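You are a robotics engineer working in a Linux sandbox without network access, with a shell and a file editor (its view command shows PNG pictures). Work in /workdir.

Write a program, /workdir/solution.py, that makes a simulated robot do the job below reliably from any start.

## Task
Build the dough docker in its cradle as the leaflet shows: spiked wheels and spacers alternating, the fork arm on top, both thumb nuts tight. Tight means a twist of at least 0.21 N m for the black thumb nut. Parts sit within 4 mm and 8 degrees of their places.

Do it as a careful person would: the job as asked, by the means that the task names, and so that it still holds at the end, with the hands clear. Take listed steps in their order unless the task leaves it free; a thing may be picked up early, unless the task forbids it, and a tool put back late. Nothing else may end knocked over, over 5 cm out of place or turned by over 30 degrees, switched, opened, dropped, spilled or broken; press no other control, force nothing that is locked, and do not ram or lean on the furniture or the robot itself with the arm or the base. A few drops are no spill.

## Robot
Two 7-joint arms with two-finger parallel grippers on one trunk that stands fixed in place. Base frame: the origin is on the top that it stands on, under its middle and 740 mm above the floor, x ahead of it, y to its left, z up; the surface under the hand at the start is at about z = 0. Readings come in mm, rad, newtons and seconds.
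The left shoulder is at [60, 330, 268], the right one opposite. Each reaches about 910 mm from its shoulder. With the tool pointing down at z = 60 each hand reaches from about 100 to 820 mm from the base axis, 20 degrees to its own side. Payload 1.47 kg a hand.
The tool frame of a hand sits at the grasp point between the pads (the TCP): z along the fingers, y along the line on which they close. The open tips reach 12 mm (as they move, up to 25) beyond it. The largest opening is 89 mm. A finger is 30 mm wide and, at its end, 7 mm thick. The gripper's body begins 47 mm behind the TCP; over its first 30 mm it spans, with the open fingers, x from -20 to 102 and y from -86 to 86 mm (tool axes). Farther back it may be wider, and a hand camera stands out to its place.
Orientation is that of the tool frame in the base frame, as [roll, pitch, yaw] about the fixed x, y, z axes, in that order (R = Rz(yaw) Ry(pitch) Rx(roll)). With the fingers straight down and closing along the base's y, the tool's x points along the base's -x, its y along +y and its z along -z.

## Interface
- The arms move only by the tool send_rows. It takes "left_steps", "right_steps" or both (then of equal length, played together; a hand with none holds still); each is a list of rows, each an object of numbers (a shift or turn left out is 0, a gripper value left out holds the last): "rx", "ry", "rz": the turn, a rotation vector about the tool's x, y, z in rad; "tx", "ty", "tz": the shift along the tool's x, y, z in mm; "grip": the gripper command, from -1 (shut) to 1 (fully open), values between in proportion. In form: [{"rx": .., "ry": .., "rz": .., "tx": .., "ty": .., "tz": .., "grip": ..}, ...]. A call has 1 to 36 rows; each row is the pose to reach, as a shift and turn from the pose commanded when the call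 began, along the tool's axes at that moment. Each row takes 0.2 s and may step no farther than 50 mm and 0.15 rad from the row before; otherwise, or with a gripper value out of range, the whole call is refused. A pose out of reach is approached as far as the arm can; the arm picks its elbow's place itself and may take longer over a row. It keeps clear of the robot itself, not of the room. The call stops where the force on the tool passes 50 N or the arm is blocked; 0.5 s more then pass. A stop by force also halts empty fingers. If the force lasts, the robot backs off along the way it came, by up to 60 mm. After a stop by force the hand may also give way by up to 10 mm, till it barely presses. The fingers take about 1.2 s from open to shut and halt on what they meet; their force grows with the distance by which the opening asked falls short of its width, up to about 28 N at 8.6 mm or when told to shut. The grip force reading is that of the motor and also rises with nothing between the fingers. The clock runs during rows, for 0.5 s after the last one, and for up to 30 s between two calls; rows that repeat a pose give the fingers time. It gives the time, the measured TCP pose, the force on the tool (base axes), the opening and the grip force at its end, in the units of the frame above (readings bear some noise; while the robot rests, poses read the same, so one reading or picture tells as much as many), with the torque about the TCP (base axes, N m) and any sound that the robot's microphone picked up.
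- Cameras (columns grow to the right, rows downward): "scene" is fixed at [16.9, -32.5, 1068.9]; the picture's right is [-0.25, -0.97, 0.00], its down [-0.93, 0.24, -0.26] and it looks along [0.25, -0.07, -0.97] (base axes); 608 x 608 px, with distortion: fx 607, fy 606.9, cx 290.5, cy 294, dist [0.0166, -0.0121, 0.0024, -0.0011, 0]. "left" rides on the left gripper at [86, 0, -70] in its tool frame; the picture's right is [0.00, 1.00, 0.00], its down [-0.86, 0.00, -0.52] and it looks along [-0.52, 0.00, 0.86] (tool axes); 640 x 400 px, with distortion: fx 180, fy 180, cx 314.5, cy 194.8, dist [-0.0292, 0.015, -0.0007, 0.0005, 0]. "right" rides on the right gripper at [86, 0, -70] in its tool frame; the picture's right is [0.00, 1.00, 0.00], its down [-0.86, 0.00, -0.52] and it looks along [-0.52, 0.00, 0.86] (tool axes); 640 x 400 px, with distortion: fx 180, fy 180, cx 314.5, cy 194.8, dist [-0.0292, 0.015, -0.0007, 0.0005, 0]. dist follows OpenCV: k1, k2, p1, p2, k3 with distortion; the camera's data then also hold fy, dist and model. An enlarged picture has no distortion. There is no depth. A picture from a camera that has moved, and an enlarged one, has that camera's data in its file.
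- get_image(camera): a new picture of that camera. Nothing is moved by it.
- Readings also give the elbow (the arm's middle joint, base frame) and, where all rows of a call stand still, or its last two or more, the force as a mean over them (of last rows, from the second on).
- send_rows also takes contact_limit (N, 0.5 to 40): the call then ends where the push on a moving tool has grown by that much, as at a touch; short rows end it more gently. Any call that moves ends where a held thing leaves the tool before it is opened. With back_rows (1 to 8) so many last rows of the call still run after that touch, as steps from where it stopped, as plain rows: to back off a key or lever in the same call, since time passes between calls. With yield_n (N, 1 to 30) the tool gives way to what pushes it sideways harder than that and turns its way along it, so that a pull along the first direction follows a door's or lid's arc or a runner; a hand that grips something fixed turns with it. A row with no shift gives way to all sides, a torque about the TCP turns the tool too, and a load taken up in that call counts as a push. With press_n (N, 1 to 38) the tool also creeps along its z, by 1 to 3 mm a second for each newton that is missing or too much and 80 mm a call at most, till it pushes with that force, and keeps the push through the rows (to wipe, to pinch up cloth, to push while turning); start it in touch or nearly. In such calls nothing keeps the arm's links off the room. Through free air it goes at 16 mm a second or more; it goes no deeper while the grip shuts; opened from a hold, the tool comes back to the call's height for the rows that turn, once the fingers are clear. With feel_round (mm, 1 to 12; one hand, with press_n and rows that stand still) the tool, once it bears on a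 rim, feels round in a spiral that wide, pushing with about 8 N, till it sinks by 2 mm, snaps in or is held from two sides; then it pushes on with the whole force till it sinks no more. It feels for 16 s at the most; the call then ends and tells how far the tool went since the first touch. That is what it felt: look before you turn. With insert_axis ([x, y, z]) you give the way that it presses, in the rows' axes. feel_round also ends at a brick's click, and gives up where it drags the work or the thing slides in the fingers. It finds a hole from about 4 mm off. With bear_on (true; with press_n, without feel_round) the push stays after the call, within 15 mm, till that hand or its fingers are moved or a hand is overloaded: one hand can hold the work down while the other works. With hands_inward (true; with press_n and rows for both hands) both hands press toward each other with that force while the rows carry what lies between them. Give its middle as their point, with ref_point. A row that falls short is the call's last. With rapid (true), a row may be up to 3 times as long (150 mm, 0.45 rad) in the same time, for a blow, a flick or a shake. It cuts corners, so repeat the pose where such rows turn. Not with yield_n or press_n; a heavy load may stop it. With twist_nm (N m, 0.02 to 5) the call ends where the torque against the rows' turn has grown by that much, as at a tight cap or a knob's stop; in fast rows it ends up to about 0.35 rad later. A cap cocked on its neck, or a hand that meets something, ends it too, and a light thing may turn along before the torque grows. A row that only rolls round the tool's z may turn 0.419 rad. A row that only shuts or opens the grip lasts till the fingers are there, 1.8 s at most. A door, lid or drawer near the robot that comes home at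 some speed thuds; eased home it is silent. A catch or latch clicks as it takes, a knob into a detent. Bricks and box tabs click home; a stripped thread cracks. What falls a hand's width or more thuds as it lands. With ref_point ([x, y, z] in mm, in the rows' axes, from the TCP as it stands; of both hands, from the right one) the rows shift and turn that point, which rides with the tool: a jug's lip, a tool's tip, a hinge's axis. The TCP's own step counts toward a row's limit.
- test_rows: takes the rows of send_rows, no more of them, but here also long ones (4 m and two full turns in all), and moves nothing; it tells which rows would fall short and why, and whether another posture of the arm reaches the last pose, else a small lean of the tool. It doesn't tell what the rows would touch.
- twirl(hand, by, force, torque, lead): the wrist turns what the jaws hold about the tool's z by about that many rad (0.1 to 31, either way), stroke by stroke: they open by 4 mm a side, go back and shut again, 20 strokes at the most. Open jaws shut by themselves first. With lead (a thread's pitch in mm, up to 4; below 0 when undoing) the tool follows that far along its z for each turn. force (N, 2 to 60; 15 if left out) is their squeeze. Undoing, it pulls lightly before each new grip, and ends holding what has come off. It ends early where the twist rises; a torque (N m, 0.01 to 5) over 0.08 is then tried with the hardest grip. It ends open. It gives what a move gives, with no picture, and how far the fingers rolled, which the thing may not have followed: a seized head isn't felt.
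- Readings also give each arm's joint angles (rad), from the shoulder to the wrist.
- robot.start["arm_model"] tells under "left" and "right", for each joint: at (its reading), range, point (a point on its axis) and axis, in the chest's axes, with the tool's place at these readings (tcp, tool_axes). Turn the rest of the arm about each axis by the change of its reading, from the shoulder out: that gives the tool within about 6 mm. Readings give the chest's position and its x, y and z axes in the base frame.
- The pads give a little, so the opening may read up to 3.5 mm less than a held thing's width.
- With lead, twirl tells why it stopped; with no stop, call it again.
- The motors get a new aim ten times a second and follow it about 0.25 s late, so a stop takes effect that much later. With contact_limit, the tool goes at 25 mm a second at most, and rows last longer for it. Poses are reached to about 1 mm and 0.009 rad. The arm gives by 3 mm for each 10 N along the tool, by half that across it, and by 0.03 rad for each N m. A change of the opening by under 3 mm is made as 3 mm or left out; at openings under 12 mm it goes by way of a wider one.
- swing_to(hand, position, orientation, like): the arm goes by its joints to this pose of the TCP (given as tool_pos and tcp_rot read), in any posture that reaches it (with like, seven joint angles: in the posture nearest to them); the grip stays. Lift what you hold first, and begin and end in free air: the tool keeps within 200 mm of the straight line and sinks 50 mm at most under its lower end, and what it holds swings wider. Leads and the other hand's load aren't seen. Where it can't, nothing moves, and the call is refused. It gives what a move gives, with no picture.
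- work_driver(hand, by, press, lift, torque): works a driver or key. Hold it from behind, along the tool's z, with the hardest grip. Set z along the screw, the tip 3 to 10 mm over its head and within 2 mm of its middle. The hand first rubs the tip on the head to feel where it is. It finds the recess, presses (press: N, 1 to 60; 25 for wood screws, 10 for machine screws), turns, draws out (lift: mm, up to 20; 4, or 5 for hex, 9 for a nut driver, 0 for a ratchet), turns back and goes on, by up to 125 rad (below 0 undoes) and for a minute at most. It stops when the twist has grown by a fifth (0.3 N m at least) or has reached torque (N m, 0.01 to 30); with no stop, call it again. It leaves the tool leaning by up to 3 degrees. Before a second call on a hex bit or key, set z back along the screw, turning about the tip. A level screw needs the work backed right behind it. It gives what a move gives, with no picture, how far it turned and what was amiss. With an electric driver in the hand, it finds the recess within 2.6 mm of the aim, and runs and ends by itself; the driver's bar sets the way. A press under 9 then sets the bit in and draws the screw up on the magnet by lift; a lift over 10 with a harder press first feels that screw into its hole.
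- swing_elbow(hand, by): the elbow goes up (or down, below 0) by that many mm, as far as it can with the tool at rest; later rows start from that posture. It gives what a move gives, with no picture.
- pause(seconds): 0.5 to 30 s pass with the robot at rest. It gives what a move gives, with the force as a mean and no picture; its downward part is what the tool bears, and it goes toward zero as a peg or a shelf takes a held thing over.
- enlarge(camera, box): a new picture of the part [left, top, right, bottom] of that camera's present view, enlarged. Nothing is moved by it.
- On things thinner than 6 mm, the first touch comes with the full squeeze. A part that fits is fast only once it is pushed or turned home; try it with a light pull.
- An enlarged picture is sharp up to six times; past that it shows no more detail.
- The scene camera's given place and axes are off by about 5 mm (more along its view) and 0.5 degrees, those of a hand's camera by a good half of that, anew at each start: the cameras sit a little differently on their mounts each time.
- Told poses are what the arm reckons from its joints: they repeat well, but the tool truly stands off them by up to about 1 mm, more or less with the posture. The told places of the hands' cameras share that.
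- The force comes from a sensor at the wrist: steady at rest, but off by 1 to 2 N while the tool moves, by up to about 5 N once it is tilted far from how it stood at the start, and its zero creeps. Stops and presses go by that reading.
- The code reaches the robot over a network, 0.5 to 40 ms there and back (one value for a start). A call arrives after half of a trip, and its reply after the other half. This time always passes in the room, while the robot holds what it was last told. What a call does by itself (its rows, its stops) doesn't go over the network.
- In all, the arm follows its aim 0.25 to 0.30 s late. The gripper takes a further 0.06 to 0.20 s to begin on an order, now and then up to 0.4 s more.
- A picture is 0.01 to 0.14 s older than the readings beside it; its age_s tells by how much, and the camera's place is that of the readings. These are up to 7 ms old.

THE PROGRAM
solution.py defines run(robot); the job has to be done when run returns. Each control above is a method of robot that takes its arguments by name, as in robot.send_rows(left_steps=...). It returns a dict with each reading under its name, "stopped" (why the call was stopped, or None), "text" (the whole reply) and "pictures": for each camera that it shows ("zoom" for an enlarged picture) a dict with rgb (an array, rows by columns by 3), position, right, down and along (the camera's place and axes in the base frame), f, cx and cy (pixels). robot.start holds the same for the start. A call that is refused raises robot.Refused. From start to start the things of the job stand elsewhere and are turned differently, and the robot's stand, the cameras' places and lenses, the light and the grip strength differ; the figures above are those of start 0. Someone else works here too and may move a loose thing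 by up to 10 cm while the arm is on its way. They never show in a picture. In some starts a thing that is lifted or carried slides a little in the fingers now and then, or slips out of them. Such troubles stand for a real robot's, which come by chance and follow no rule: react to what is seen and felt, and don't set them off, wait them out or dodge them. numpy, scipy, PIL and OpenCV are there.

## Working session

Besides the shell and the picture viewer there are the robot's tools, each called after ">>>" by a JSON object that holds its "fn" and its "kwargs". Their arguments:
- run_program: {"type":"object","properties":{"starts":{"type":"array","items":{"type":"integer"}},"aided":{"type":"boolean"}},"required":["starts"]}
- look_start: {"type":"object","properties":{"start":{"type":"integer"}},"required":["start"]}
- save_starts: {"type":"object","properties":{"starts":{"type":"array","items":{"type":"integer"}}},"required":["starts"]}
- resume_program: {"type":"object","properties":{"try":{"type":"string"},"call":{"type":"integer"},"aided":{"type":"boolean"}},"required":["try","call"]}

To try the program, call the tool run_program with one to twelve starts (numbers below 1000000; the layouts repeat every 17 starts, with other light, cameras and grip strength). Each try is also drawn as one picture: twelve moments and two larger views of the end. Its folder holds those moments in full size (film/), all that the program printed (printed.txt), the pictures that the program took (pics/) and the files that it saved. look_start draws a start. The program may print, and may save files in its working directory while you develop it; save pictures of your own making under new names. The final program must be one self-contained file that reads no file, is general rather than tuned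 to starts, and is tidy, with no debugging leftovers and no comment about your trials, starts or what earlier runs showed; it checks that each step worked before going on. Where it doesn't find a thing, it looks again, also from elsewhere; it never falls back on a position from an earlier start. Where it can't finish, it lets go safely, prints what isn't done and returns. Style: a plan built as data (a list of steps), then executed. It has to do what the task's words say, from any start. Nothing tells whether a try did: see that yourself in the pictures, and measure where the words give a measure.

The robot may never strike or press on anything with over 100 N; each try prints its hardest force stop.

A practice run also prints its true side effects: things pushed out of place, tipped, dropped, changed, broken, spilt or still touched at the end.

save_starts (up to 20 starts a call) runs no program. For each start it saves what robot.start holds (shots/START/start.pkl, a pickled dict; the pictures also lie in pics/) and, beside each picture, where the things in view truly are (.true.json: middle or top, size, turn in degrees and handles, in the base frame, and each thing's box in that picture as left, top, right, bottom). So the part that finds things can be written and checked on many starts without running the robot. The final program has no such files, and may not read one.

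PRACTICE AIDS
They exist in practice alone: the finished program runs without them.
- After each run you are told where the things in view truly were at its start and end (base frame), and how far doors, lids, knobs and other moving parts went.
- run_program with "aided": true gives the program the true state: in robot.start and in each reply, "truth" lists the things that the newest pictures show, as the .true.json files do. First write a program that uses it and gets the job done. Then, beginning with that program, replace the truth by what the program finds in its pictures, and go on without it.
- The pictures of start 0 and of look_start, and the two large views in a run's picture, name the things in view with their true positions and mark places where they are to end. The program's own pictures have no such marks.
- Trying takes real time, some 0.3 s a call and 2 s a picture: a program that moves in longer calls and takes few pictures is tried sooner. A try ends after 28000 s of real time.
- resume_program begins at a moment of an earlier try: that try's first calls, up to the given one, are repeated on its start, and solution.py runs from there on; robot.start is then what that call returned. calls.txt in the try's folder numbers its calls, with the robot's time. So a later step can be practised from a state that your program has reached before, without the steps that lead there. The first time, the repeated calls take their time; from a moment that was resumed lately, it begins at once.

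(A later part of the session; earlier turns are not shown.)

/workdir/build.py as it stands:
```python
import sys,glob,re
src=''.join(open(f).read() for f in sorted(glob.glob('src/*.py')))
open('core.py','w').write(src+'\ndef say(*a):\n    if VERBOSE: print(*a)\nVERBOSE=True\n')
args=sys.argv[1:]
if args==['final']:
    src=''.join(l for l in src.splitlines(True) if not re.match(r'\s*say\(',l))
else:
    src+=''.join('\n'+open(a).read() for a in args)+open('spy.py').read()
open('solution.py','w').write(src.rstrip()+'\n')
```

>>> {"fn": "run_program", "kwargs": {"starts": [108,12,131,125]}}

```text
start 108: the program ran to its end; ended at 380 s after 179 calls; force stops 0; side effects: none; picture: runs/040_start108/film.png
truly, at the start (base frame, mm): docker cradle middle [352.0, -287.0, 56.0], turned 77.0 degrees; docker frame middle [420.0, -565.0, 95.0], turned -90.0 degrees; spiked wheel middle [405.0, -80.0, 31.0], turned -90.0 degrees; spacer middle [464.0, -414.0, 19.0], turned -42.0 degrees; spiked wheel middle [405.0, 8.0, 31.0], turned -90.0 degrees; spacer middle [291.0, -642.0, 19.0], turned 127.0 degrees; spiked wheel middle [405.0, 96.0, 31.0], turned -90.0 degrees; spacer middle [279.0, -536.0, 19.0], turned -77.0 degrees; spiked wheel middle [315.0, -80.0, 31.0], turned -90.0 degrees; spacer middle [164.0, -495.0, 19.0], turned -153.0 degrees; spiked wheel middle [315.0, 8.0, 31.0], turned -90.0 degrees; spacer middle [192.0, -424.0, 19.0], turned 158.0 degrees; spiked wheel middle [315.0, 96.0, 31.0], turned -90.0 degrees; spacer middle [257.0, -490.0, 19.0], turned 118.0 degrees; spiked wheel middle [225.0, -80.0, 31.0], turned -90.0 degrees; fork arm middle [361.0, -560.0, 29.0], turned -90.0 degrees
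truly, at the end (base frame, mm): docker cradle middle [352.0, -287.0, 56.0], turned 77.0 degrees; docker frame middle [357.0, -268.0, 100.0], turned 77.0 degrees; spiked wheel middle [405.0, -80.0, 31.0], turned -90.0 degrees; spacer middle [464.0, -414.0, 19.0], turned -42.0 degrees; spiked wheel middle [405.0, 8.0, 31.0], turned -90.0 degrees; spacer middle [291.0, -642.0, 19.0], turned 127.0 degrees; spiked wheel middle [405.0, 96.0, 31.0], turned -90.0 degrees; spacer middle [279.0, -536.0, 19.0], turned -77.0 degrees; spiked wheel middle [315.0, -80.0, 31.0], turned -90.0 degrees; spacer middle [164.0, -495.0, 19.0], turned -153.0 degrees; spiked wheel middle [315.0, 8.0, 31.0], turned -90.0 degrees; spacer middle [192.0, -424.0, 19.0], turned 158.0 degrees; spiked wheel middle [315.0, 96.0, 31.0], turned -90.0 degrees; spacer middle [257.0, -490.0, 19.0], turned 118.0 degrees; spiked wheel middle [225.0, -80.0, 31.0], turned -90.0 degrees; fork arm middle [361.0, -560.0, 29.0], turned -90.0 degrees
The dough docker is built.

start 12: the program ran to its end; ended at 342 s after 148 calls; force stops 0; side effects: none; picture: runs/040_start12/film.png
truly, at the start (base frame, mm): docker cradle middle [324.0, -185.0, 56.0], turned 177.0 degrees; docker frame middle [420.0, -465.0, 95.0], turned -90.0 degrees; spiked wheel middle [405.0, 20.0, 31.0], turned -90.0 degrees; spacer middle [388.0, -314.0, 19.0], turned -99.0 degrees; spiked wheel middle [405.0, 108.0, 31.0], turned -90.0 degrees; spacer middle [289.0, -426.0, 19.0], turned 47.0 degrees; spiked wheel middle [405.0, 196.0, 31.0], turned -90.0 degrees; spacer middle [309.0, -541.0, 19.0], turned 11.0 degrees; spiked wheel middle [315.0, 20.0, 31.0], turned -90.0 degrees; spacer middle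 [193.0, -481.0, 19.0], turned -128.0 degrees; spiked wheel middle [315.0, 108.0, 31.0], turned -90.0 degrees; spacer middle [173.0, -379.0, 19.0], turned 54.0 degrees; spiked wheel middle [315.0, 196.0, 31.0], turned -90.0 degrees; spacer middle [214.0, -427.0, 19.0], turned -108.0 degrees; spiked wheel middle [225.0, 20.0, 31.0], turned -90.0 degrees; fork arm middle [361.0, -460.0, 29.0], turned -90.0 degrees
truly, at the end (base frame, mm): docker cradle middle [324.0, -185.0, 56.0], turned 177.0 degrees; docker frame middle [305.0, -184.0, 100.0], turned 177.0 degrees; spiked wheel middle [405.0, 20.0, 31.0], turned -90.0 degrees; spacer middle [388.0, -314.0, 19.0], turned -99.0 degrees; spiked wheel middle [405.0, 108.0, 31.0], turned -90.0 degrees; spacer middle [289.0, -426.0, 19.0], turned 47.0 degrees; spiked wheel middle [405.0, 196.0, 31.0], turned -90.0 degrees; spacer middle [309.0, -541.0, 19.0], turned 11.0 degrees; spiked wheel middle [315.0, 20.0, 31.0], turned -90.0 degrees; spacer middle [193.0, -481.0, 19.0], turned -128.0 degrees; spiked wheel middle [315.0, 108.0, 31.0], turned -90.0 degrees; spacer middle [173.0, -379.0, 19.0], turned 54.0 degrees; spiked wheel middle [315.0, 196.0, 31.0], turned -90.0 degrees; spacer middle [214.0, -427.0, 19.0], turned -108.0 degrees; spiked wheel middle [225.0, 20.0, 31.0], turned -90.0 degrees; fork arm middle [361.0, -460.0, 29.0], turned -90.0 degrees
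The dough docker is built.

start 131: the program ran to its end; ended at 420 s after 180 calls; force stops 0; side effects: none; picture: runs/040_start131/film.png
truly, at the start (base frame, mm): docker cradle middle [324.0, -185.0, 56.0], turned 177.0 degrees; docker frame middle [420.0, -465.0, 95.0], turned -90.0 degrees; spiked wheel middle [405.0, 20.0, 31.0], turned -90.0 degrees; spacer middle [388.0, -314.0, 19.0], turned -99.0 degrees; spiked wheel middle [405.0, 108.0, 31.0], turned -90.0 degrees; spacer middle [289.0, -426.0, 19.0], turned 47.0 degrees; spiked wheel middle [405.0, 196.0, 31.0], turned -90.0 degrees; spacer middle [309.0, -541.0, 19.0], turned 11.0 degrees; spiked wheel middle [315.0, 20.0, 31.0], turned -90.0 degrees; spacer middle [193.0, -481.0, 19.0], turned -128.0 degrees; spiked wheel middle [315.0, 108.0, 31.0], turned -90.0 degrees; spacer middle [173.0, -379.0, 19.0], turned 54.0 degrees; spiked wheel middle [315.0, 196.0, 31.0], turned -90.0 degrees; spacer middle [214.0, -427.0, 19.0], turned -108.0 degrees; spiked wheel middle [225.0, 20.0, 31.0], turned -90.0 degrees; fork arm middle [361.0, -460.0, 29.0], turned -90.0 degrees
truly, at the end (base frame, mm): docker cradle middle [324.0, -185.0, 56.0], turned 177.0 degrees; docker frame middle [305.0, -184.0, 100.0], turned 177.0 degrees; spiked wheel middle [405.0, 20.0, 31.0], turned -90.0 degrees; spacer middle [388.0, -314.0, 19.0], turned -99.0 degrees; spiked wheel middle [405.0, 108.0, 31.0], turned -90.0 degrees; spacer middle [289.0, -426.0, 19.0], turned 47.0 degrees; spiked wheel middle [405.0, 196.0, 31.0], turned -90.0 degrees; spacer middle [309.0, -541.0, 19.0], turned 11.0 degrees; spiked wheel middle [315.0, 20.0, 31.0], turned -90.0 degrees; spacer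 middle [193.0, -481.0, 19.0], turned -128.0 degrees; spiked wheel middle [315.0, 108.0, 31.0], turned -90.0 degrees; spacer middle [173.0, -379.0, 19.0], turned 54.0 degrees; spiked wheel middle [315.0, 196.0, 31.0], turned -90.0 degrees; spacer middle [214.0, -427.0, 19.0], turned -108.0 degrees; spiked wheel middle [225.0, 20.0, 31.0], turned -90.0 degrees; fork arm middle [361.0, -460.0, 29.0], turned -90.0 degrees
The dough docker is built.

start 125: the program ran to its end; ended at 325 s after 143 calls; force stops 0; side effects: none; picture: runs/040_start125/film.png
truly, at the start (base frame, mm): docker cradle middle [352.0, -287.0, 56.0], turned 77.0 degrees; docker frame middle [420.0, -565.0, 95.0], turned -90.0 degrees; spiked wheel middle [405.0, -80.0, 31.0], turned -90.0 degrees; spacer middle [464.0, -414.0, 19.0], turned -42.0 degrees; spiked wheel middle [405.0, 8.0, 31.0], turned -90.0 degrees; spacer middle [291.0, -642.0, 19.0], turned 127.0 degrees; spiked wheel middle [405.0, 96.0, 31.0], turned -90.0 degrees; spacer middle [279.0, -536.0, 19.0], turned -77.0 degrees; spiked wheel middle [315.0, -80.0, 31.0], turned -90.0 degrees; spacer middle [164.0, -495.0, 19.0], turned -153.0 degrees; spiked wheel middle [315.0, 8.0, 31.0], turned -90.0 degrees; spacer middle [192.0, -424.0, 19.0], turned 158.0 degrees; spiked wheel middle [315.0, 96.0, 31.0], turned -90.0 degrees; spacer middle [257.0, -490.0, 19.0], turned 118.0 degrees; spiked wheel middle [225.0, -80.0, 31.0], turned -90.0 degrees; fork arm middle [361.0, -560.0, 29.0], turned -90.0 degrees
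truly, at the end (base frame, mm): docker cradle middle [352.0, -287.0, 56.0], turned 77.0 degrees; docker frame middle [356.0, -268.0, 100.0], turned 77.0 degrees; spiked wheel middle [405.0, -80.0, 31.0], turned -90.0 degrees; spacer middle [464.0, -414.0, 19.0], turned -42.0 degrees; spiked wheel middle [405.0, 8.0, 31.0], turned -90.0 degrees; spacer middle [291.0, -642.0, 19.0], turned 127.0 degrees; spiked wheel middle [405.0, 96.0, 31.0], turned -90.0 degrees; spacer middle [279.0, -536.0, 19.0], turned -77.0 degrees; spiked wheel middle [315.0, -80.0, 31.0], turned -90.0 degrees; spacer middle [164.0, -495.0, 19.0], turned -153.0 degrees; spiked wheel middle [315.0, 8.0, 31.0], turned -90.0 degrees; spacer middle [192.0, -424.0, 19.0], turned 158.0 degrees; spiked wheel middle [315.0, 96.0, 31.0], turned -90.0 degrees; spacer middle [257.0, -490.0, 19.0], turned 118.0 degrees; spiked wheel middle [225.0, -80.0, 31.0], turned -90.0 degrees; fork arm middle [361.0, -560.0, 29.0], turned -90.0 degrees
The dough docker is built.
```

```bash
cd /workdir; for s in 108 12 131 125; do echo == $s; awk '/slack/{p=1} p' runs/040_start$s/trace.txt | grep -E "foot|>>|slack|held|send_|CHECK" | sed 's/: the force on the tool changed.*//' | cut -c1-170 | head -26; done
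```

```text
== 108
slack [ 0.49 -0.01 -0.07]
#170 366s send_ r {'contact_limit': 4.0} [360.5, -254.5, 120.0] F [-0.6, 0.0, -3.1] M [0.1, -0.01, 0.02] w 26.9 28.2 stopped in row 7 (right hand)
foot [-41.72  -0.38   4.58  48.2   -0.61   8.35] 0
#171 367s send_ r {'contact_limit': 4.0} [359.5, -258.5, 120.0] F [0.0, 1.6, -4.4] M [0.18, -0.01, 0.0] w 26.9 27.5
foot [-45.38  -0.42   4.03  44.52  -0.56   8.25] 0
#172 368s send_ r {'contact_limit': 4.0} [359.4, -258.0, 115.8] F [0.1, 1.2, -3.7] M [0.07, 0.01, 0.0] w 26.9 28.0 stopped in row 4 (right hand)
foot [-45.38  -0.37   0.39  44.54  -0.5    4.16] 0
#173 370s send_ r {'contact_limit': 4.0} [360.4, -254.5, 114.4] F [-0.6, -0.1, -4.4] M [0.14, -0.06, 0.04] w 26.9 27.6
foot [-45.45  -0.99   3.63  44.55  -1.04   3.7 ] 0
#174 372s send_ r {'contact_limit': 4.0} [360.1, -254.5, 111.1] F [-0.5, 0.6, -3.2] M [0.02, -0.05, 0.04] w 26.9 28.0 stopped in row 5 (right hand)
foot [-45.61  -0.8    0.44  44.39  -0.77   0.43] 0
#175 373s send_ r  [360.2, -254.5, 111.1] F [-0.6, -0.2, 0.0] M [0.04, -0.05, 0.05] w 39.2 0.1
#176 374s send_ r {'contact_limit': 7.0} [360.4, -254.4, 136.2] F [-0.3, 0.1, -0.5] M [-0.04, -0.01, 0.03] w 39.2 0.1
#177 376s send_ r  [359.3, -254.5, 257.9] F [-0.6, -0.3, 0.0] M [0.05, -0.06, 0.04] w 39.2 0.2
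CHECK frame in the cradle 0.79 [-0.92 -1.18  0.01] [-0.13  0.15  0.03]
>> The dough docker is built.
TIME 343 {'get_image': 2, 'swing_to': 91, 'enlarge': 50, 'send_rows': 17} cpu 123 MB 433 Sat Dec 26 13:30:48 2026
== 12
slack [-0.26  0.47 -0.2 ]
#138 328s send_ r {'contact_limit': 4.0} [294.4, -183.0, 120.8] F [0.4, 0.3, -3.0] M [0.03, 0.08, -0.01] w 27.0 27.9 stopped in row 6 (right hand)
foot [-42.42  -0.37   5.8   47.51  -0.33   9.56] 0
#139 330s send_ r {'contact_limit': 4.0} [297.2, -183.3, 121.4] F [-0.7, 0.5, -3.9] M [-0.07, 0.18, -0.04] w 27.0 27.6 stopped in row 3 (right hand)
foot [-44.58   0.02   5.66  45.31   0.    10.05] 0
#140 331s send_ r {'contact_limit': 4.0} [296.7, -183.2, 116.9] F [0.6, 0.3, -3.5] M [0.0, 0.07, -0.02] w 27.0 28.0 stopped in row 4 (right hand)
foot [-44.45  -0.31   1.58  45.46  -0.28   5.61] 0
#141 333s send_ r {'contact_limit': 4.0} [292.6, -182.9, 116.2] F [0.1, 0.1, -4.3] M [-0.19, 0.1, -0.05] w 27.0 27.8
foot [-44.3   -0.39   5.69  45.7   -0.63   5.76] 0
#142 334s send_ r {'contact_limit': 4.0} [292.9, -183.1, 112.1] F [0.4, 0.6, -3.3] M [-0.01, 0.09, -0.02] w 27.0 27.7 stopped in row 4 (right hand)
foot [-44.62  -0.72   1.59  45.38  -0.85   1.66] 0
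#143 335s send_ r  [292.9, -183.1, 112.1] F [0.2, 0.5, 0.0] M [-0.03, 0.02, -0.03] w 39.1 0.1
#144 337s send_ r {'contact_limit': 7.0} [292.7, -183.0, 137.7] F [0.3, 0.6, -0.1] M [-0.05, 0.02, -0.03] w 39.1 0.1
#145 338s send_ r  [292.3, -183.3, 256.1] F [0.3, 0.3, -0.4] M [0.0, 0.02, -0.02] w 39.1 0.0
CHECK frame in the cradle 0.8 [-0.44 -0.74  0.01] [-0.16 -0.08 -0.26]
>> The dough docker is built.
TIME 316 {'get_image': 2, 'swing_to': 79, 'enlarge': 42, 'send_rows': 18} cpu 116 MB 349 Sat Dec 26 13:30:47 2026
== 131
slack [-0.02 -0.36  0.01]
#171 406s send_ r {'contact_limit': 4.0} [295.3, -182.3, 124.3] F [-0.3, 0.0, -2.1] M [-0.05, 0.0, -0.02] w 26.8 28.5 stopped in row 6 (right hand)
foot [-42.69  -0.4    6.29  47.22  -0.16  10.34] 0
#172 407s send_ r {'contact_limit': 4.0} [299.2, -182.8, 124.1] F [-0.3, 0.6, -3.7] M [-0.06, 0.0, -0.03] w 26.8 27.9
foot [-46.61  -0.04   6.09  43.3    0.05  10.15] 0
#173 409s send_ r {'contact_limit': 4.0} [299.1, -182.9, 120.3] F [-0.9, 0.3, -2.9] M [-0.01, -0.09, 0.0] w 26.8 28.1 stopped in row 5 (right hand)
foot [-47.19  -0.05   3.04  42.74   0.07   6.46] 0
#174 410s send_ r {'contact_limit': 4.0} [295.5, -182.5, 119.2] F [-0.2, 0.7, -3.7] M [-0.09, 0.04, -0.03] w 26.8 27.3
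foot [-46.63   0.46   5.5   43.37   0.42   5.95] 0
#175 412s send_ r {'contact_limit': 4.0} [294.9, -182.1, 115.1] F [-0.6, 0.4, -2.4] M [-0.05, -0.03, -0.02] w 26.8 28.2 stopped in row 5 (right hand)
foot [-46.83   0.1    2.39  43.17   0.06   2.03] 0
#176 413s send_ r  [294.9, -182.1, 115.1] F [-0.5, 0.4, 0.6] M [-0.05, -0.05, -0.02] w 39.2 0.0
#177 414s send_ r {'contact_limit': 7.0} [294.8, -182.7, 140.8] F [-0.7, 0.7, 0.3] M [-0.08, -0.09, -0.03] w 39.2 0.1
#178 416s send_ r  [294.5, -181.9, 256.7] F [-0.1, 0.5, 0.6] M [-0.06, 0.01, -0.03] w 39.2 0.0
CHECK frame in the cradle 0.77 [-1.21 -1.04  0.03] [-0.16 -0.26 -0.09]
>> The dough docker is built.
TIME 371 {'get_image': 2, 'swing_to': 102, 'enlarge': 51, 'send_rows': 22} cpu 136 MB 434 Sat Dec 26 13:30:47 2026
== 125
slack [ 0.37  0.26 -0.25]
#134 311s send_ r {'contact_limit': 4.0} [360.4, -255.0, 120.3] F [0.5, -0.4, -2.6] M [0.12, 0.04, -0.01] w 26.9 28.1 stopped in row 6 (right hand)
foot [-42.32  -0.56   5.18  47.6   -0.34   8.89] 0
#135 313s send_ r {'contact_limit': 4.0} [359.9, -258.0, 120.7] F [1.0, 1.8, -3.0] M [0.26, 0.06, -0.06] w 26.9 27.5
foot [-44.89  -0.49   5.02  45.01  -0.37   9.18] 0
#136 314s send_ r {'contact_limit': 4.0} [359.6, -257.9, 117.2] F [1.7, 1.0, -4.1] M [0.29, 0.06, -0.05] w 26.9 27.9 stopped in row 4 (right hand)
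foot [-44.86  -0.57   1.52  45.04  -0.27   5.68] 0
#137 316s send_ r {'contact_limit': 4.0} [360.2, -254.9, 116.4] F [0.9, 0.7, -4.0] M [0.22, 0.03, -0.03] w 26.9 27.9
foot [-45.62  -0.49   5.46  44.38  -0.24   5.84] 0
#138 317s send_ r {'contact_limit': 4.0} [360.3, -254.4, 111.9] F [0.6, -0.2, -4.2] M [0.22, 0.01, -0.03] w 26.9 27.8 stopped in row 5 (right hand)
foot [-45.55  -0.26   1.54  44.45  -0.19   1.47] 0
#139 318s send_ r  [360.0, -255.0, 112.1] F [0.6, -0.8, 0.3] M [0.12, 0.08, -0.07] w 39.3 0.0
#140 320s send_ r {'contact_limit': 7.0} [360.2, -254.5, 136.8] F [0.6, -0.6, 0.5] M [0.11, 0.07, -0.06] w 39.3 0.0
#141 321s send_ r  [359.5, -254.8, 257.7] F [0.5, -0.6, 0.5] M [0.09, 0.04, -0.05] w 39.3 0.0
CHECK frame in the cradle 0.75 [-0.47 -0.38  0.05] [-0.32  0.02  0.  ]
>> The dough docker is built.
TIME 306 {'get_image': 2, 'swing_to': 77, 'enlarge': 41, 'send_rows': 20} cpu 114 MB 350 Sat Dec 26 13:30:48 2026
```

```bash
cd /workdir && ls runs/038_start135 && grep -c . runs/038_start135/calls.txt && sed -n '1,6p' runs/038_start135/calls.txt | cut -c1-250; grep -n "leant" -r runs/038_start135/*.txt | cut -c1-400; df -h /workdir | tail -1; du -sh runs
```

```text
calls.txt
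film
film.png
log.pkl
pics
printed.txt
solution.py
trace.txt
617
1 0.1 s get_image
2 0.1 s get_image
3 0.2 s get_image
4 5.4 s swing_to
5 11.6 s swing_to
6 11.6 s enlarge
runs/038_start135/trace.txt:707:#528 1250s send_ r {'contact_limit': 5.0} [166.4, -115.0, 34.5] F [-0.1, -0.3, 0.9] M [0.01, -0.13, -0.03] w 42.4 0.0 the right forearm leant on something, up to 56 N hardest press of base, trunk or arm so far: 54 N stops so far: 1 stopped in row 10 (right hand): the arm was blocked (forearm on something outside); the commanded pose is now the measured one
runs/038_start135/trace.txt:710:#530 1252s send_ r {'contact_limit': 7.0} [166.1, -116.2, 58.8] F [-0.2, -0.2, 0.7] M [-0.01, -0.11, -0.03] w 42.4 0.0 the right forearm leant on something, up to 12 N hardest press of base, trunk or arm so far: 54 N stops so far: 1
/dev/vda        252G   12G   70G  14% /
9.8G	runs
```

```bash
cd /workdir && cat src/g_pilot.py src/h_scout.py
```

```text
# ---------------------------------------------------------------- what stands where

class Bench:
    """The things found so far, and what stands fixed around them."""

    def __init__(self, start, arms):
        self.arms = arms
        self.board = None
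        self.things = []
        self.built = []         # what is joined to the frame, posed in the frame's axes
        self.holders = []
        scene_camera = box((-35, 35), (-35, 35), (-60, 5)).at(camera_frame(start["pictures"]["scene"]))
        self.rig = [cylinder(60, (0, 1100)), scene_camera]
        for arm in arms:
            x, y, height = arm.kinematics.shoulder
            self.rig += [cylinder(84.5, (0, 105), pose((x, y, 0))), cylinder(KEEP_OUT, (0, height), pose((x, y, 0)))]

    def all_of(self, shape):
        return [thing for thing in self.things if thing.shape is shape]

    def the(self, shape):
        if not self.all_of(shape):
            raise Trouble(f"the {shape.name} is not to be seen")
        return self.all_of(shape)[0]

    def missing(self, shape):
        held = [arm.load for arm in self.arms if arm.load]
        return shape.count - sum(thing.shape is shape for thing in self.things + self.built + held)

    def add(self, thing):
        self.things.append(thing)
        shape = thing.shape
        if thing.lies_flat and abs(shape.foot(thing.frame) - shape.floors[0]) < 3:
            self.holders += [solid.at(thing.frame) for solid in shape.holder]

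    def solids(self, *spared):
        """The room taken by the robot's stand and by all things but the spared ones."""
        frames = [thing.frame for thing in (*self.things, *spared) if thing.shape is FRAME][:1]
        joined = [Thing(part.shape, frame @ part.frame) for frame in frames for part in self.built]
        return self.rig + [solid for thing in self.things + joined if thing not in spared for solid in thing.solids]

    def screens(self, *spared):
        """What may stand between a camera and a thing."""
        return [LEAFLET.at(self.board)] + self.solids(*spared)

    def obstacles(self, *spared):
        return [solid.at(self.board) for solid in BOARD.solids + BOARD.holder] + self.holders + self.solids(*spared)


# ---------------------------------------------------------------- getting about

CRUISE = 228.0      # the hand travels above this, clear of the finished docker
JAW_PLAY = {ROOMY: 20.0, TIGHT: 12.0, SNUG: 5.0, BARE: 0.0}     # how much wider than a part the jaws open
ELBOW_ROOM = 65.0


@dataclass
class Route:
    """A way down to a goal: straight from the top, then plumb for the last `rise` mm."""
    joints: np.ndarray
    top: np.ndarray
    goal: np.ndarray
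    way_out: np.ndarray
    rise: float
    load: Thing
    opening: float


class Pilot:
    """Moves the arms about without touching anything; one works while the other is parked."""

    def __init__(self, bench):
        self.bench, self.arms = bench, bench.arms

    def other(self, arm):
        return next(other for other in self.arms if other is not arm)

    def obstacles(self, arm, *spared):
        other = self.other(arm)
        return self.bench.obstacles(*spared) + other.solids(other.parking)

    @staticmethod
    def elbow_room(arm, joints, obstacles):
        """How far the arm's core, from the elbow to the wrist, keeps from the obstacles."""
        points = arm.kinematics.core(joints)
        return min(solid.distance(points).min() for solid in obstacles)

    def is_roomy(self, arm, joints, obstacles):
        hand = apply(arm.kinematics.forward(joints)[0], arm.cloud[::5])
        return self.elbow_room(arm, joints, obstacles) > ELBOW_ROOM and is_clear(hand, arm.housing(joints))

    def choose_parking(self):
        """Turns each arm's parking posture as far outward as the room allows."""
        obstacles = self.bench.obstacles()
        for arm, bearing in itertools.product(self.arms, np.arange(0.0, 0.75, 0.1)):
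            joints = arm.folded(bearing)
            hand = apply(arm.kinematics.forward(joints)[0], hand_cloud(FULL_OPENING))
            if bearing == 0 or is_clear(hand, obstacles, 25) and self.elbow_room(arm, joints, obstacles) > 90:
                arm.parking = joints

    def postures(self, arm, tool, obstacles):
        for joints in arm.kinematics.postures(tool):
            if arm.kinematics.leeway(joints) > 0.12 and self.is_roomy(arm, joints, obstacles):
                yield joints

    def descent(self, arm, stops, obstacles):
        """The posture at the first stop that leaves the most leeway on the way through the others, or None."""
        kinematics, best, best_leeway = arm.kinematics, None, 0.0
        for start in self.postures(arm, stops[0], obstacles):
            joints, leeway = start, kinematics.leeway(start)
            for here, there in zip(stops, stops[1:]):
                joints = None if joints is None else kinematics.trace(joints, here, there, 0.08)
                leeway = min(leeway, kinematics.leeway(joints))
            if leeway > best_leeway + 0.04 and self.is_roomy(arm, joints, obstacles):
                best, best_leeway = start, leeway
            if best_leeway > 0.35:
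                break
        return best

    def route(self, arm, goal, load, spare, rise=25.0, spared=()):
        """A route on which the hand, open or shut on a load, gets to a pose and away again, or None."""
        obstacles = [solid for solid in self.obstacles(arm, *spared)
                     if solid.frame[2, 3] > CRUISE or solid.distance(goal[:3, 3]) < 300 or solid.half.max() > 150]
        opening = load.width + JAW_PLAY[spare]
        hand = np.vstack([hand_cloud(width, spare) for width in (load.width, opening)])
        near = shifted(goal, rise * UP)
        if not all(is_clear(apply(tool, hand), obstacles) for tool in between(near, goal, 12)[::-1]):
            return None
        climb, cloud = max(CRUISE - apply(near, hand)[:, 2].min(), 30), np.vstack([hand, load.hull])
        for way_out in (UP, -goal[:3, 2])[:1 if goal[2, 2] < -0.99 else 2]:
            top = shifted(near, way_out * climb / way_out[2])
            joints = self.descent(arm, (top, near, goal), obstacles)
            if joints is not None and all(is_clear(apply(tool, cloud), obstacles) for tool in between(near, top, 20)):
                return Route(joints, top, goal, way_out, rise, load, opening)
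        return None

    def swing_clear(self, arm, start, end):
        other = self.other(arm)
        obstacles = self.bench.obstacles() + other.solids(other.joints)
        hand, cloud = hand_cloud(round(arm.opening))[::5], arm.cloud[::3]
        least = min(ELBOW_ROOM, self.elbow_room(arm, start, obstacles)) - 3
        for joints in np.linspace(start, end, 3 + int(np.abs(end - start).max() / 0.12))[1:-1]:
            tool = arm.kinematics.forward(joints)[0]
            if not (apply(tool, hand)[:, 2].min() > CRUISE - 30 and is_clear(apply(tool, cloud), obstacles, 4)
                    and self.elbow_room(arm, joints, obstacles) > least):
                return False
        return True

    def swing(self, arm, joints, target=None):
        """Swings an arm to a posture, directly or by way of higher ones."""
        def raised(posture):
            return posture - (0, 0.3, 0, 0, 0, -0.3, 0)

        ends = arm.joints, joints
        drawn_in = [np.r_[posture[0], arm.parking[1:6], posture[6]] for posture in ends]
        for stops in ([], [raised(np.mean(ends, axis=0))], [*map(raised, ends)], drawn_in, [arm.parking]):
            way = [arm.joints, *stops, joints]
            if all(self.swing_clear(arm, start, end) for start, end in zip(way, way[1:])):
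                with contextlib.suppress(NoWay):
                    for stop in stops:
                        arm.swing(stop)
                    arm.swing(joints, target)
                    return
        raise NoWay(f"the {arm.name} arm has no clear way there")

    def climb(self, arm, ways, most, move):
        """Moves the hand toward cruising height by the first of the ways that the arm can follow."""
        height = CRUISE - apply(arm.aim, hand_cloud(round(arm.opening)))[:, 2].min()
        if height < 8:
            return
        for way in ways:
            with contextlib.suppress(NoWay):
                if move(shifted(arm.aim, way * min(height, most) / way[2])):
                    raise Trouble(f"the {arm.name} hand is held back")
                return
        raise NoWay(f"the {arm.name} hand has no way up")

    def rise(self, arm):
        """Takes the hand up to cruising height: plumb at first, then the way it came down."""
        inward = unit((arm.kinematics.shoulder - arm.aim[:3, 3]) * (1, 1, 0))
        ways = [UP, *(UP + 0.4 * inward @ upright(0, k * math.pi / 2)[:3, :3] for k in (0, 2, 1, 3))]
        self.climb(arm, ways, 25.0, arm.glide)
        self.climb(arm, [arm.way_out, *ways], math.inf, arm.line)
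        arm.way_out = UP

    def park(self, arm):
        if not arm.parked:
            self.rise(arm)
            self.swing(arm, arm.parking)

    def travel(self, arm, joints, target, way_out=UP):
        self.park(self.other(arm))
        self.rise(arm)
        self.swing(arm, joints, target)
        arm.way_out = way_out

    def go_and_see(self, points, screens, arms, eyes=(), heading=None, height=255.0):
        """Takes a camera to where it sees the points well, from another side than the given eyes do.
        Returns its arm, or None if there is no such place."""
        middle = points.mean(0)
        points = points[::max(len(points) // 60, 1)]
        screens = [solid for solid in screens if solid.distance(middle) < 350]
        options = []
        for arm, bearing, (ahead, aside) in itertools.product(
                arms, np.arange(12) * math.pi / 6 + (heading or 0.0),
                ((110, 0), (40, 0), (170, 0), (90, 110), (90, -110), (230, 0))):
            tool = tool_pose(apply(upright(middle * (1, 1, 0), bearing), (86 - ahead, aside, height)), bearing)
            distance = level_distance(tool[:3, 3], arm.kinematics.shoulder)
            if not 165 < distance < 690 or tool[0, 3] < 100:
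                continue
            view = arm.wide_view(tool).behind(screens)
            likeness = max((unit(eye - middle) @ unit(view.eye - middle) for eye in eyes), default=0.0)
            turn = abs(wrap(bearing - (heading_of(arm.tool) if heading is None else heading)))
            options.append((10 * (1 - view.shows(points).mean()) + 20 * max(likeness - 0.84, 0)
                            + np.linalg.norm(view.eye - middle) / 60 + distance / 400 + arm.parked
                            + 3 * bool(arm.load) + turn * (0.15 if heading is None else 2), arm, tool))
        for _, arm, tool in sorted(options, key=lambda option: option[0]):
            obstacles = self.obstacles(arm)
            if is_clear(apply(tool, arm.cloud), obstacles, 15):
                for joints in self.postures(arm, tool, obstacles):
                    with contextlib.suppress(NoWay):
                        self.travel(arm, joints, tool)
                        return arm
        return None


# ---------------------------------------------------------------- finding things

KINDS = (CRADLE, FRAME, WHEEL, SPACER, FORK, NUT)
TILE = grid(np.linspace(-150, 150, 5), np.linspace(-160, 160, 5), [0])


class Scout:
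    """Finds the things with the hands' cameras and keeps the bench's knowledge of them fresh."""

    def __init__(self, robot, bench, pilot):
        self.robot, self.bench, self.pilot = robot, bench, pilot
        self.surveyed = False

    def look(self, arm, thing, points=None, margin=16.0):
        """A view of a thing from where the hand is, framing all of it or just some points."""
        points = thing.hull if points is None else points
        around = points[::5, None] + margin * compass(np.arange(4) * math.pi / 2)
        return arm.look(around.reshape(-1, 3)).behind(self.bench.screens(thing))

    def views_of(self, thing):
        """Goes to see a thing from two sides, as far as that can be done."""
        views, arms = [], self.bench.arms
        for _ in range(2):
            arm = self.pilot.go_and_see(thing.hull, self.bench.screens(thing), arms, [view.eye for view in views])
            if arm:
                views.append(self.look(arm, thing))
                arms = [arm]
        return views

    def tiles(self, middles):
        """Goes to see the area round each point; returns the arm, its view and the area for each."""
        tiles = []
        for middle in middles:
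            area = apply(upright((*middle[:2], BOARD_TOP), yaw_of(self.bench.board)), TILE)
            arm = self.pilot.go_and_see(area, self.bench.screens(), self.bench.arms, height=290.0)
            if arm:
                tiles.append((arm, arm.look(area), area))
        return tiles

    def sweep(self, rows=(-110, 90), columns=(-375, -125, 125, 375)):
        """Tiles over the whole board and the top around it."""
        middles = [(x, y, 0) for index, y in enumerate(columns) for x in rows[::(-1) ** index]]
        return self.tiles(apply(self.bench.board, middles))

    def hints(self, shape, sightings, flat_only):
        """Poses at which a shape seems to lie among the spots seen, the likeliest first."""
        found = []
        for spot, view in sightings:
            if all(level_distance(thing.position, spot[:3, 3]) > shape.size for thing in self.bench.all_of(shape)):
                score, frame = recognise(shape, spot, [view], flat_only=flat_only)
                if score > (SURE if flat_only else HINT):
                    found.append(((score - HINT) * view.shows(apply(frame, shape.hull)).mean() ** 2, frame))
        say('hints', shape.name, flat_only, [(round(s, 2), f[:3, 3].round().tolist()) for s, f in sorted(found, key=lambda e: -e[0])][:14])
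        return [frame for _, frame in sorted(found, key=lambda entry: -entry[0])]

    def sightings(self, shape, tiles):
        """The spots in the tiles at which a shape may lie, even on top of a small part, each with its view."""
        small = [thing for thing in self.bench.things if thing.shape not in (shape, FRAME, CRADLE)]
        return [(spot, view.behind(self.bench.screens(Thing(shape, spot)))) for _, view, area in tiles
                for spot in spots(shape, view.behind(self.bench.screens(*small)), area)]

    def examine(self, shape, guess):
        """Looks at a likely place from two sides; returns the support and the pose that the shape has there."""
        views = self.views_of(Thing(shape, guess))
        if not views:
            return 0.0, guess
        score, frame = recognise(shape, guess, views, radius=12)
        score *= min(np.mean([view.shows(apply(frame, shape.hull)) for view in views]) / 0.65, 1)
        say('EXAMINE', shape.name, round(score, 2), frame[:3, 3], 'yaw %.1f tilt %.1f' % (math.degrees(yaw_of(frame)), math.degrees(tilt_of(frame))))
        return score, frame

    def note(self, shape, score, frame):
        if score > SURE and shape.has_room(frame, self.bench.solids()) and self.bench.missing(shape) > 0:
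            self.bench.add(Thing(shape, frame))

    def find(self, shape, tiles):
        """Examines the places where the tiles seem to show a shape, until none of its kind is missing.
        A doubtful find counts only if no better one turns up."""
        tried, doubtful, sightings = [], [], self.sightings(shape, tiles)
        weights = ((1,), (5 * (shape.size > 100),))
        for flat_only in (True, False):
            for guess in self.hints(shape, sightings, flat_only):
                is_new = all(np.linalg.norm(twist_between(other, guess) * weights) > 12 for other in tried)
                if is_new and shape.has_room(guess, self.bench.solids()):
                    tried.append(guess)
                    score, frame = self.examine(shape, guess)
                    if score > CLEAR or score > SURE and tilt_of(frame) < 0.05 and abs(shape.gap(frame)) < 4:
                        self.note(shape, score, frame)
                    else:
                        doubtful.append((score, frame))
                if self.bench.missing(shape) <= 0:
                    return
        for score, frame in sorted(doubtful, key=lambda entry: -entry[0]):
            self.note(shape, score, frame)

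    def search(self, *rounds):
        """Looks for whatever is missing: in the given rounds of tiles, then all over from two sets of viewpoints."""
        for take_tiles in (*rounds, lambda: self.sweep((-210, -10, 170), (-480, -240, 0, 240, 480)), self.sweep):
            wanted = [shape for shape in KINDS if self.bench.missing(shape) > 0]
            if wanted:
                tiles = take_tiles()
                for shape in wanted:
                    self.find(shape, tiles)

    def search_near(self, place):
        self.search(lambda: self.tiles([place]), self.sweep)

    def calibrate(self, arm, guess):
        """Works out how the hand's camera truly sits, from six views of the cradle; returns the cradle's pose."""
        cradle, views, fits = Thing(CRADLE, guess), [], []
        for index in range(6):
            if self.pilot.go_and_see(cradle.hull, self.bench.rig, [arm], [view.eye for view in views[-1:]],
                                     heading=index * math.pi / 3, height=(255.0, 330.0)[index % 2]):
                views.append(self.look(arm, cradle))
        for turn in (0, math.pi):
            copies = [copy.copy(view) for view in views]
            level = upright((*guess[:2, 3], BOARD_TOP - CRADLE.foot(np.eye(4))), yaw_of(guess) + turn)
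            frame, mend = fit(CRADLE, level, copies, LYING * (1, 1, 0, 1, 1, 1), 8.0, CAMERA_PLAY)
            fits.append((support(CRADLE, frame, copies), frame, mend))
        score, frame, mend = max(fits, key=lambda entry: entry[0])
        say('CALIBRATE', arm.name, [round(f[0], 2) for f in fits], frame[:3, 3], 'tilt %.2f' % math.degrees(tilt_of(frame)), mend[:3, 3], np.degrees(turn_of(mend)))
        if score < SURE + 0.1:
            raise Trouble(f"the {arm.name} camera's views of the cradle do not agree")
        arm.mend = arm.mend @ mend
        return frame

    def level(self):
        """Corrects the cameras' heights, so that the things that lie flat rest on their floors."""
        gaps = [thing.shape.gap(upright(thing.position)) for thing in self.bench.things if tilt_of(thing.frame) < 0.05]
        gap = float(np.median(gaps + [0.0]))
        say('LEVEL', gap, np.array(gaps))
        for item in self.bench.things + self.bench.holders:
            item.frame = shifted(item.frame, -gap * UP)
        for arm in self.bench.arms:
            arm.mend = inverse(arm.mount) @ pose((0, 0, gap)) @ arm.mount @ arm.mend

    def find_board(self):
        """The board's pose. While too little of it shows, the hands turn their cameras another way."""
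        views = []
        for turn, enough in ((0.0, 0.58), (1.2, 0.5), (1.2, 0.3)):
            for arm in self.bench.arms if turn else ():
                with contextlib.suppress(NoWay):
                    arm.glide(arm.aim @ upright(0, -math.copysign(turn, arm.roll)))
            views += [View(self.robot.get_image(camera=camera)["pictures"][camera])
                      for camera in ("scene", "left", "right")]
            share, board = board_pose(views)
            say('BROWN', share, board[:3, 3])
            if share > enough:
                return board
        raise Trouble("the board is not to be seen")

    def survey(self):
        """Finds the board, tunes both cameras and finds all the things."""
        bench = self.bench
        bench.things, bench.holders = [], []
        for arm in bench.arms:
            arm.mend = np.eye(4)
        bench.board = self.find_board()
        self.pilot.choose_parking()
        tiles = self.sweep()
        guesses = self.hints(CRADLE, self.sightings(CRADLE, tiles), flat_only=False)
        if not guesses:
            raise Trouble("the cradle is not to be seen")
        for arm in sorted(bench.arms, key=lambda arm: arm.parked):
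            guesses[0] = self.calibrate(arm, guesses[0])
        bench.add(Thing(CRADLE, guesses[0]))
        for arm, view, _ in tiles:
            view.frame = view.frame @ arm.mend
        bench.board = fit(BOARD, bench.board, [view.behind(bench.rig) for _, view, _ in tiles], BOARD_PLAY, 25)[0]
        say('BOARD', bench.board[:3, 3], math.degrees(yaw_of(bench.board)))
        self.search(lambda: tiles)
        self.level()
        self.surveyed = True

    def follow(self, thing, views):
        """Refines a thing's pose from the views, and forgets the thing if it is not in the last that shows it well."""
        frame = best_match(thing.shape, [thing.frame], level_shifts(6), views, SETTLED)[1]
        witness = max(views[::-1], key=lambda view: min(view.outline(thing.shape, frame)[2].mean(), 0.25))
        say('follow', thing.shape.name, round(support(thing.shape, frame, [witness]), 2), frame[:3, 3], 'by', frame[:3, 3] - thing.position, np.degrees(twist_between(thing.frame, frame)[1]))
        if support(thing.shape, frame, [witness]) < (FAIR if witness is views[0] else HINT):
            self.bench.things.remove(thing)
            raise Trouble(f"the {thing.shape.name} is no longer where it was")
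        thing.frame = frame
```

```bash
cd /workdir && python3 build.py && python3 -c "import solution" && cp -r src src_v10
```

```text
(no output)
```

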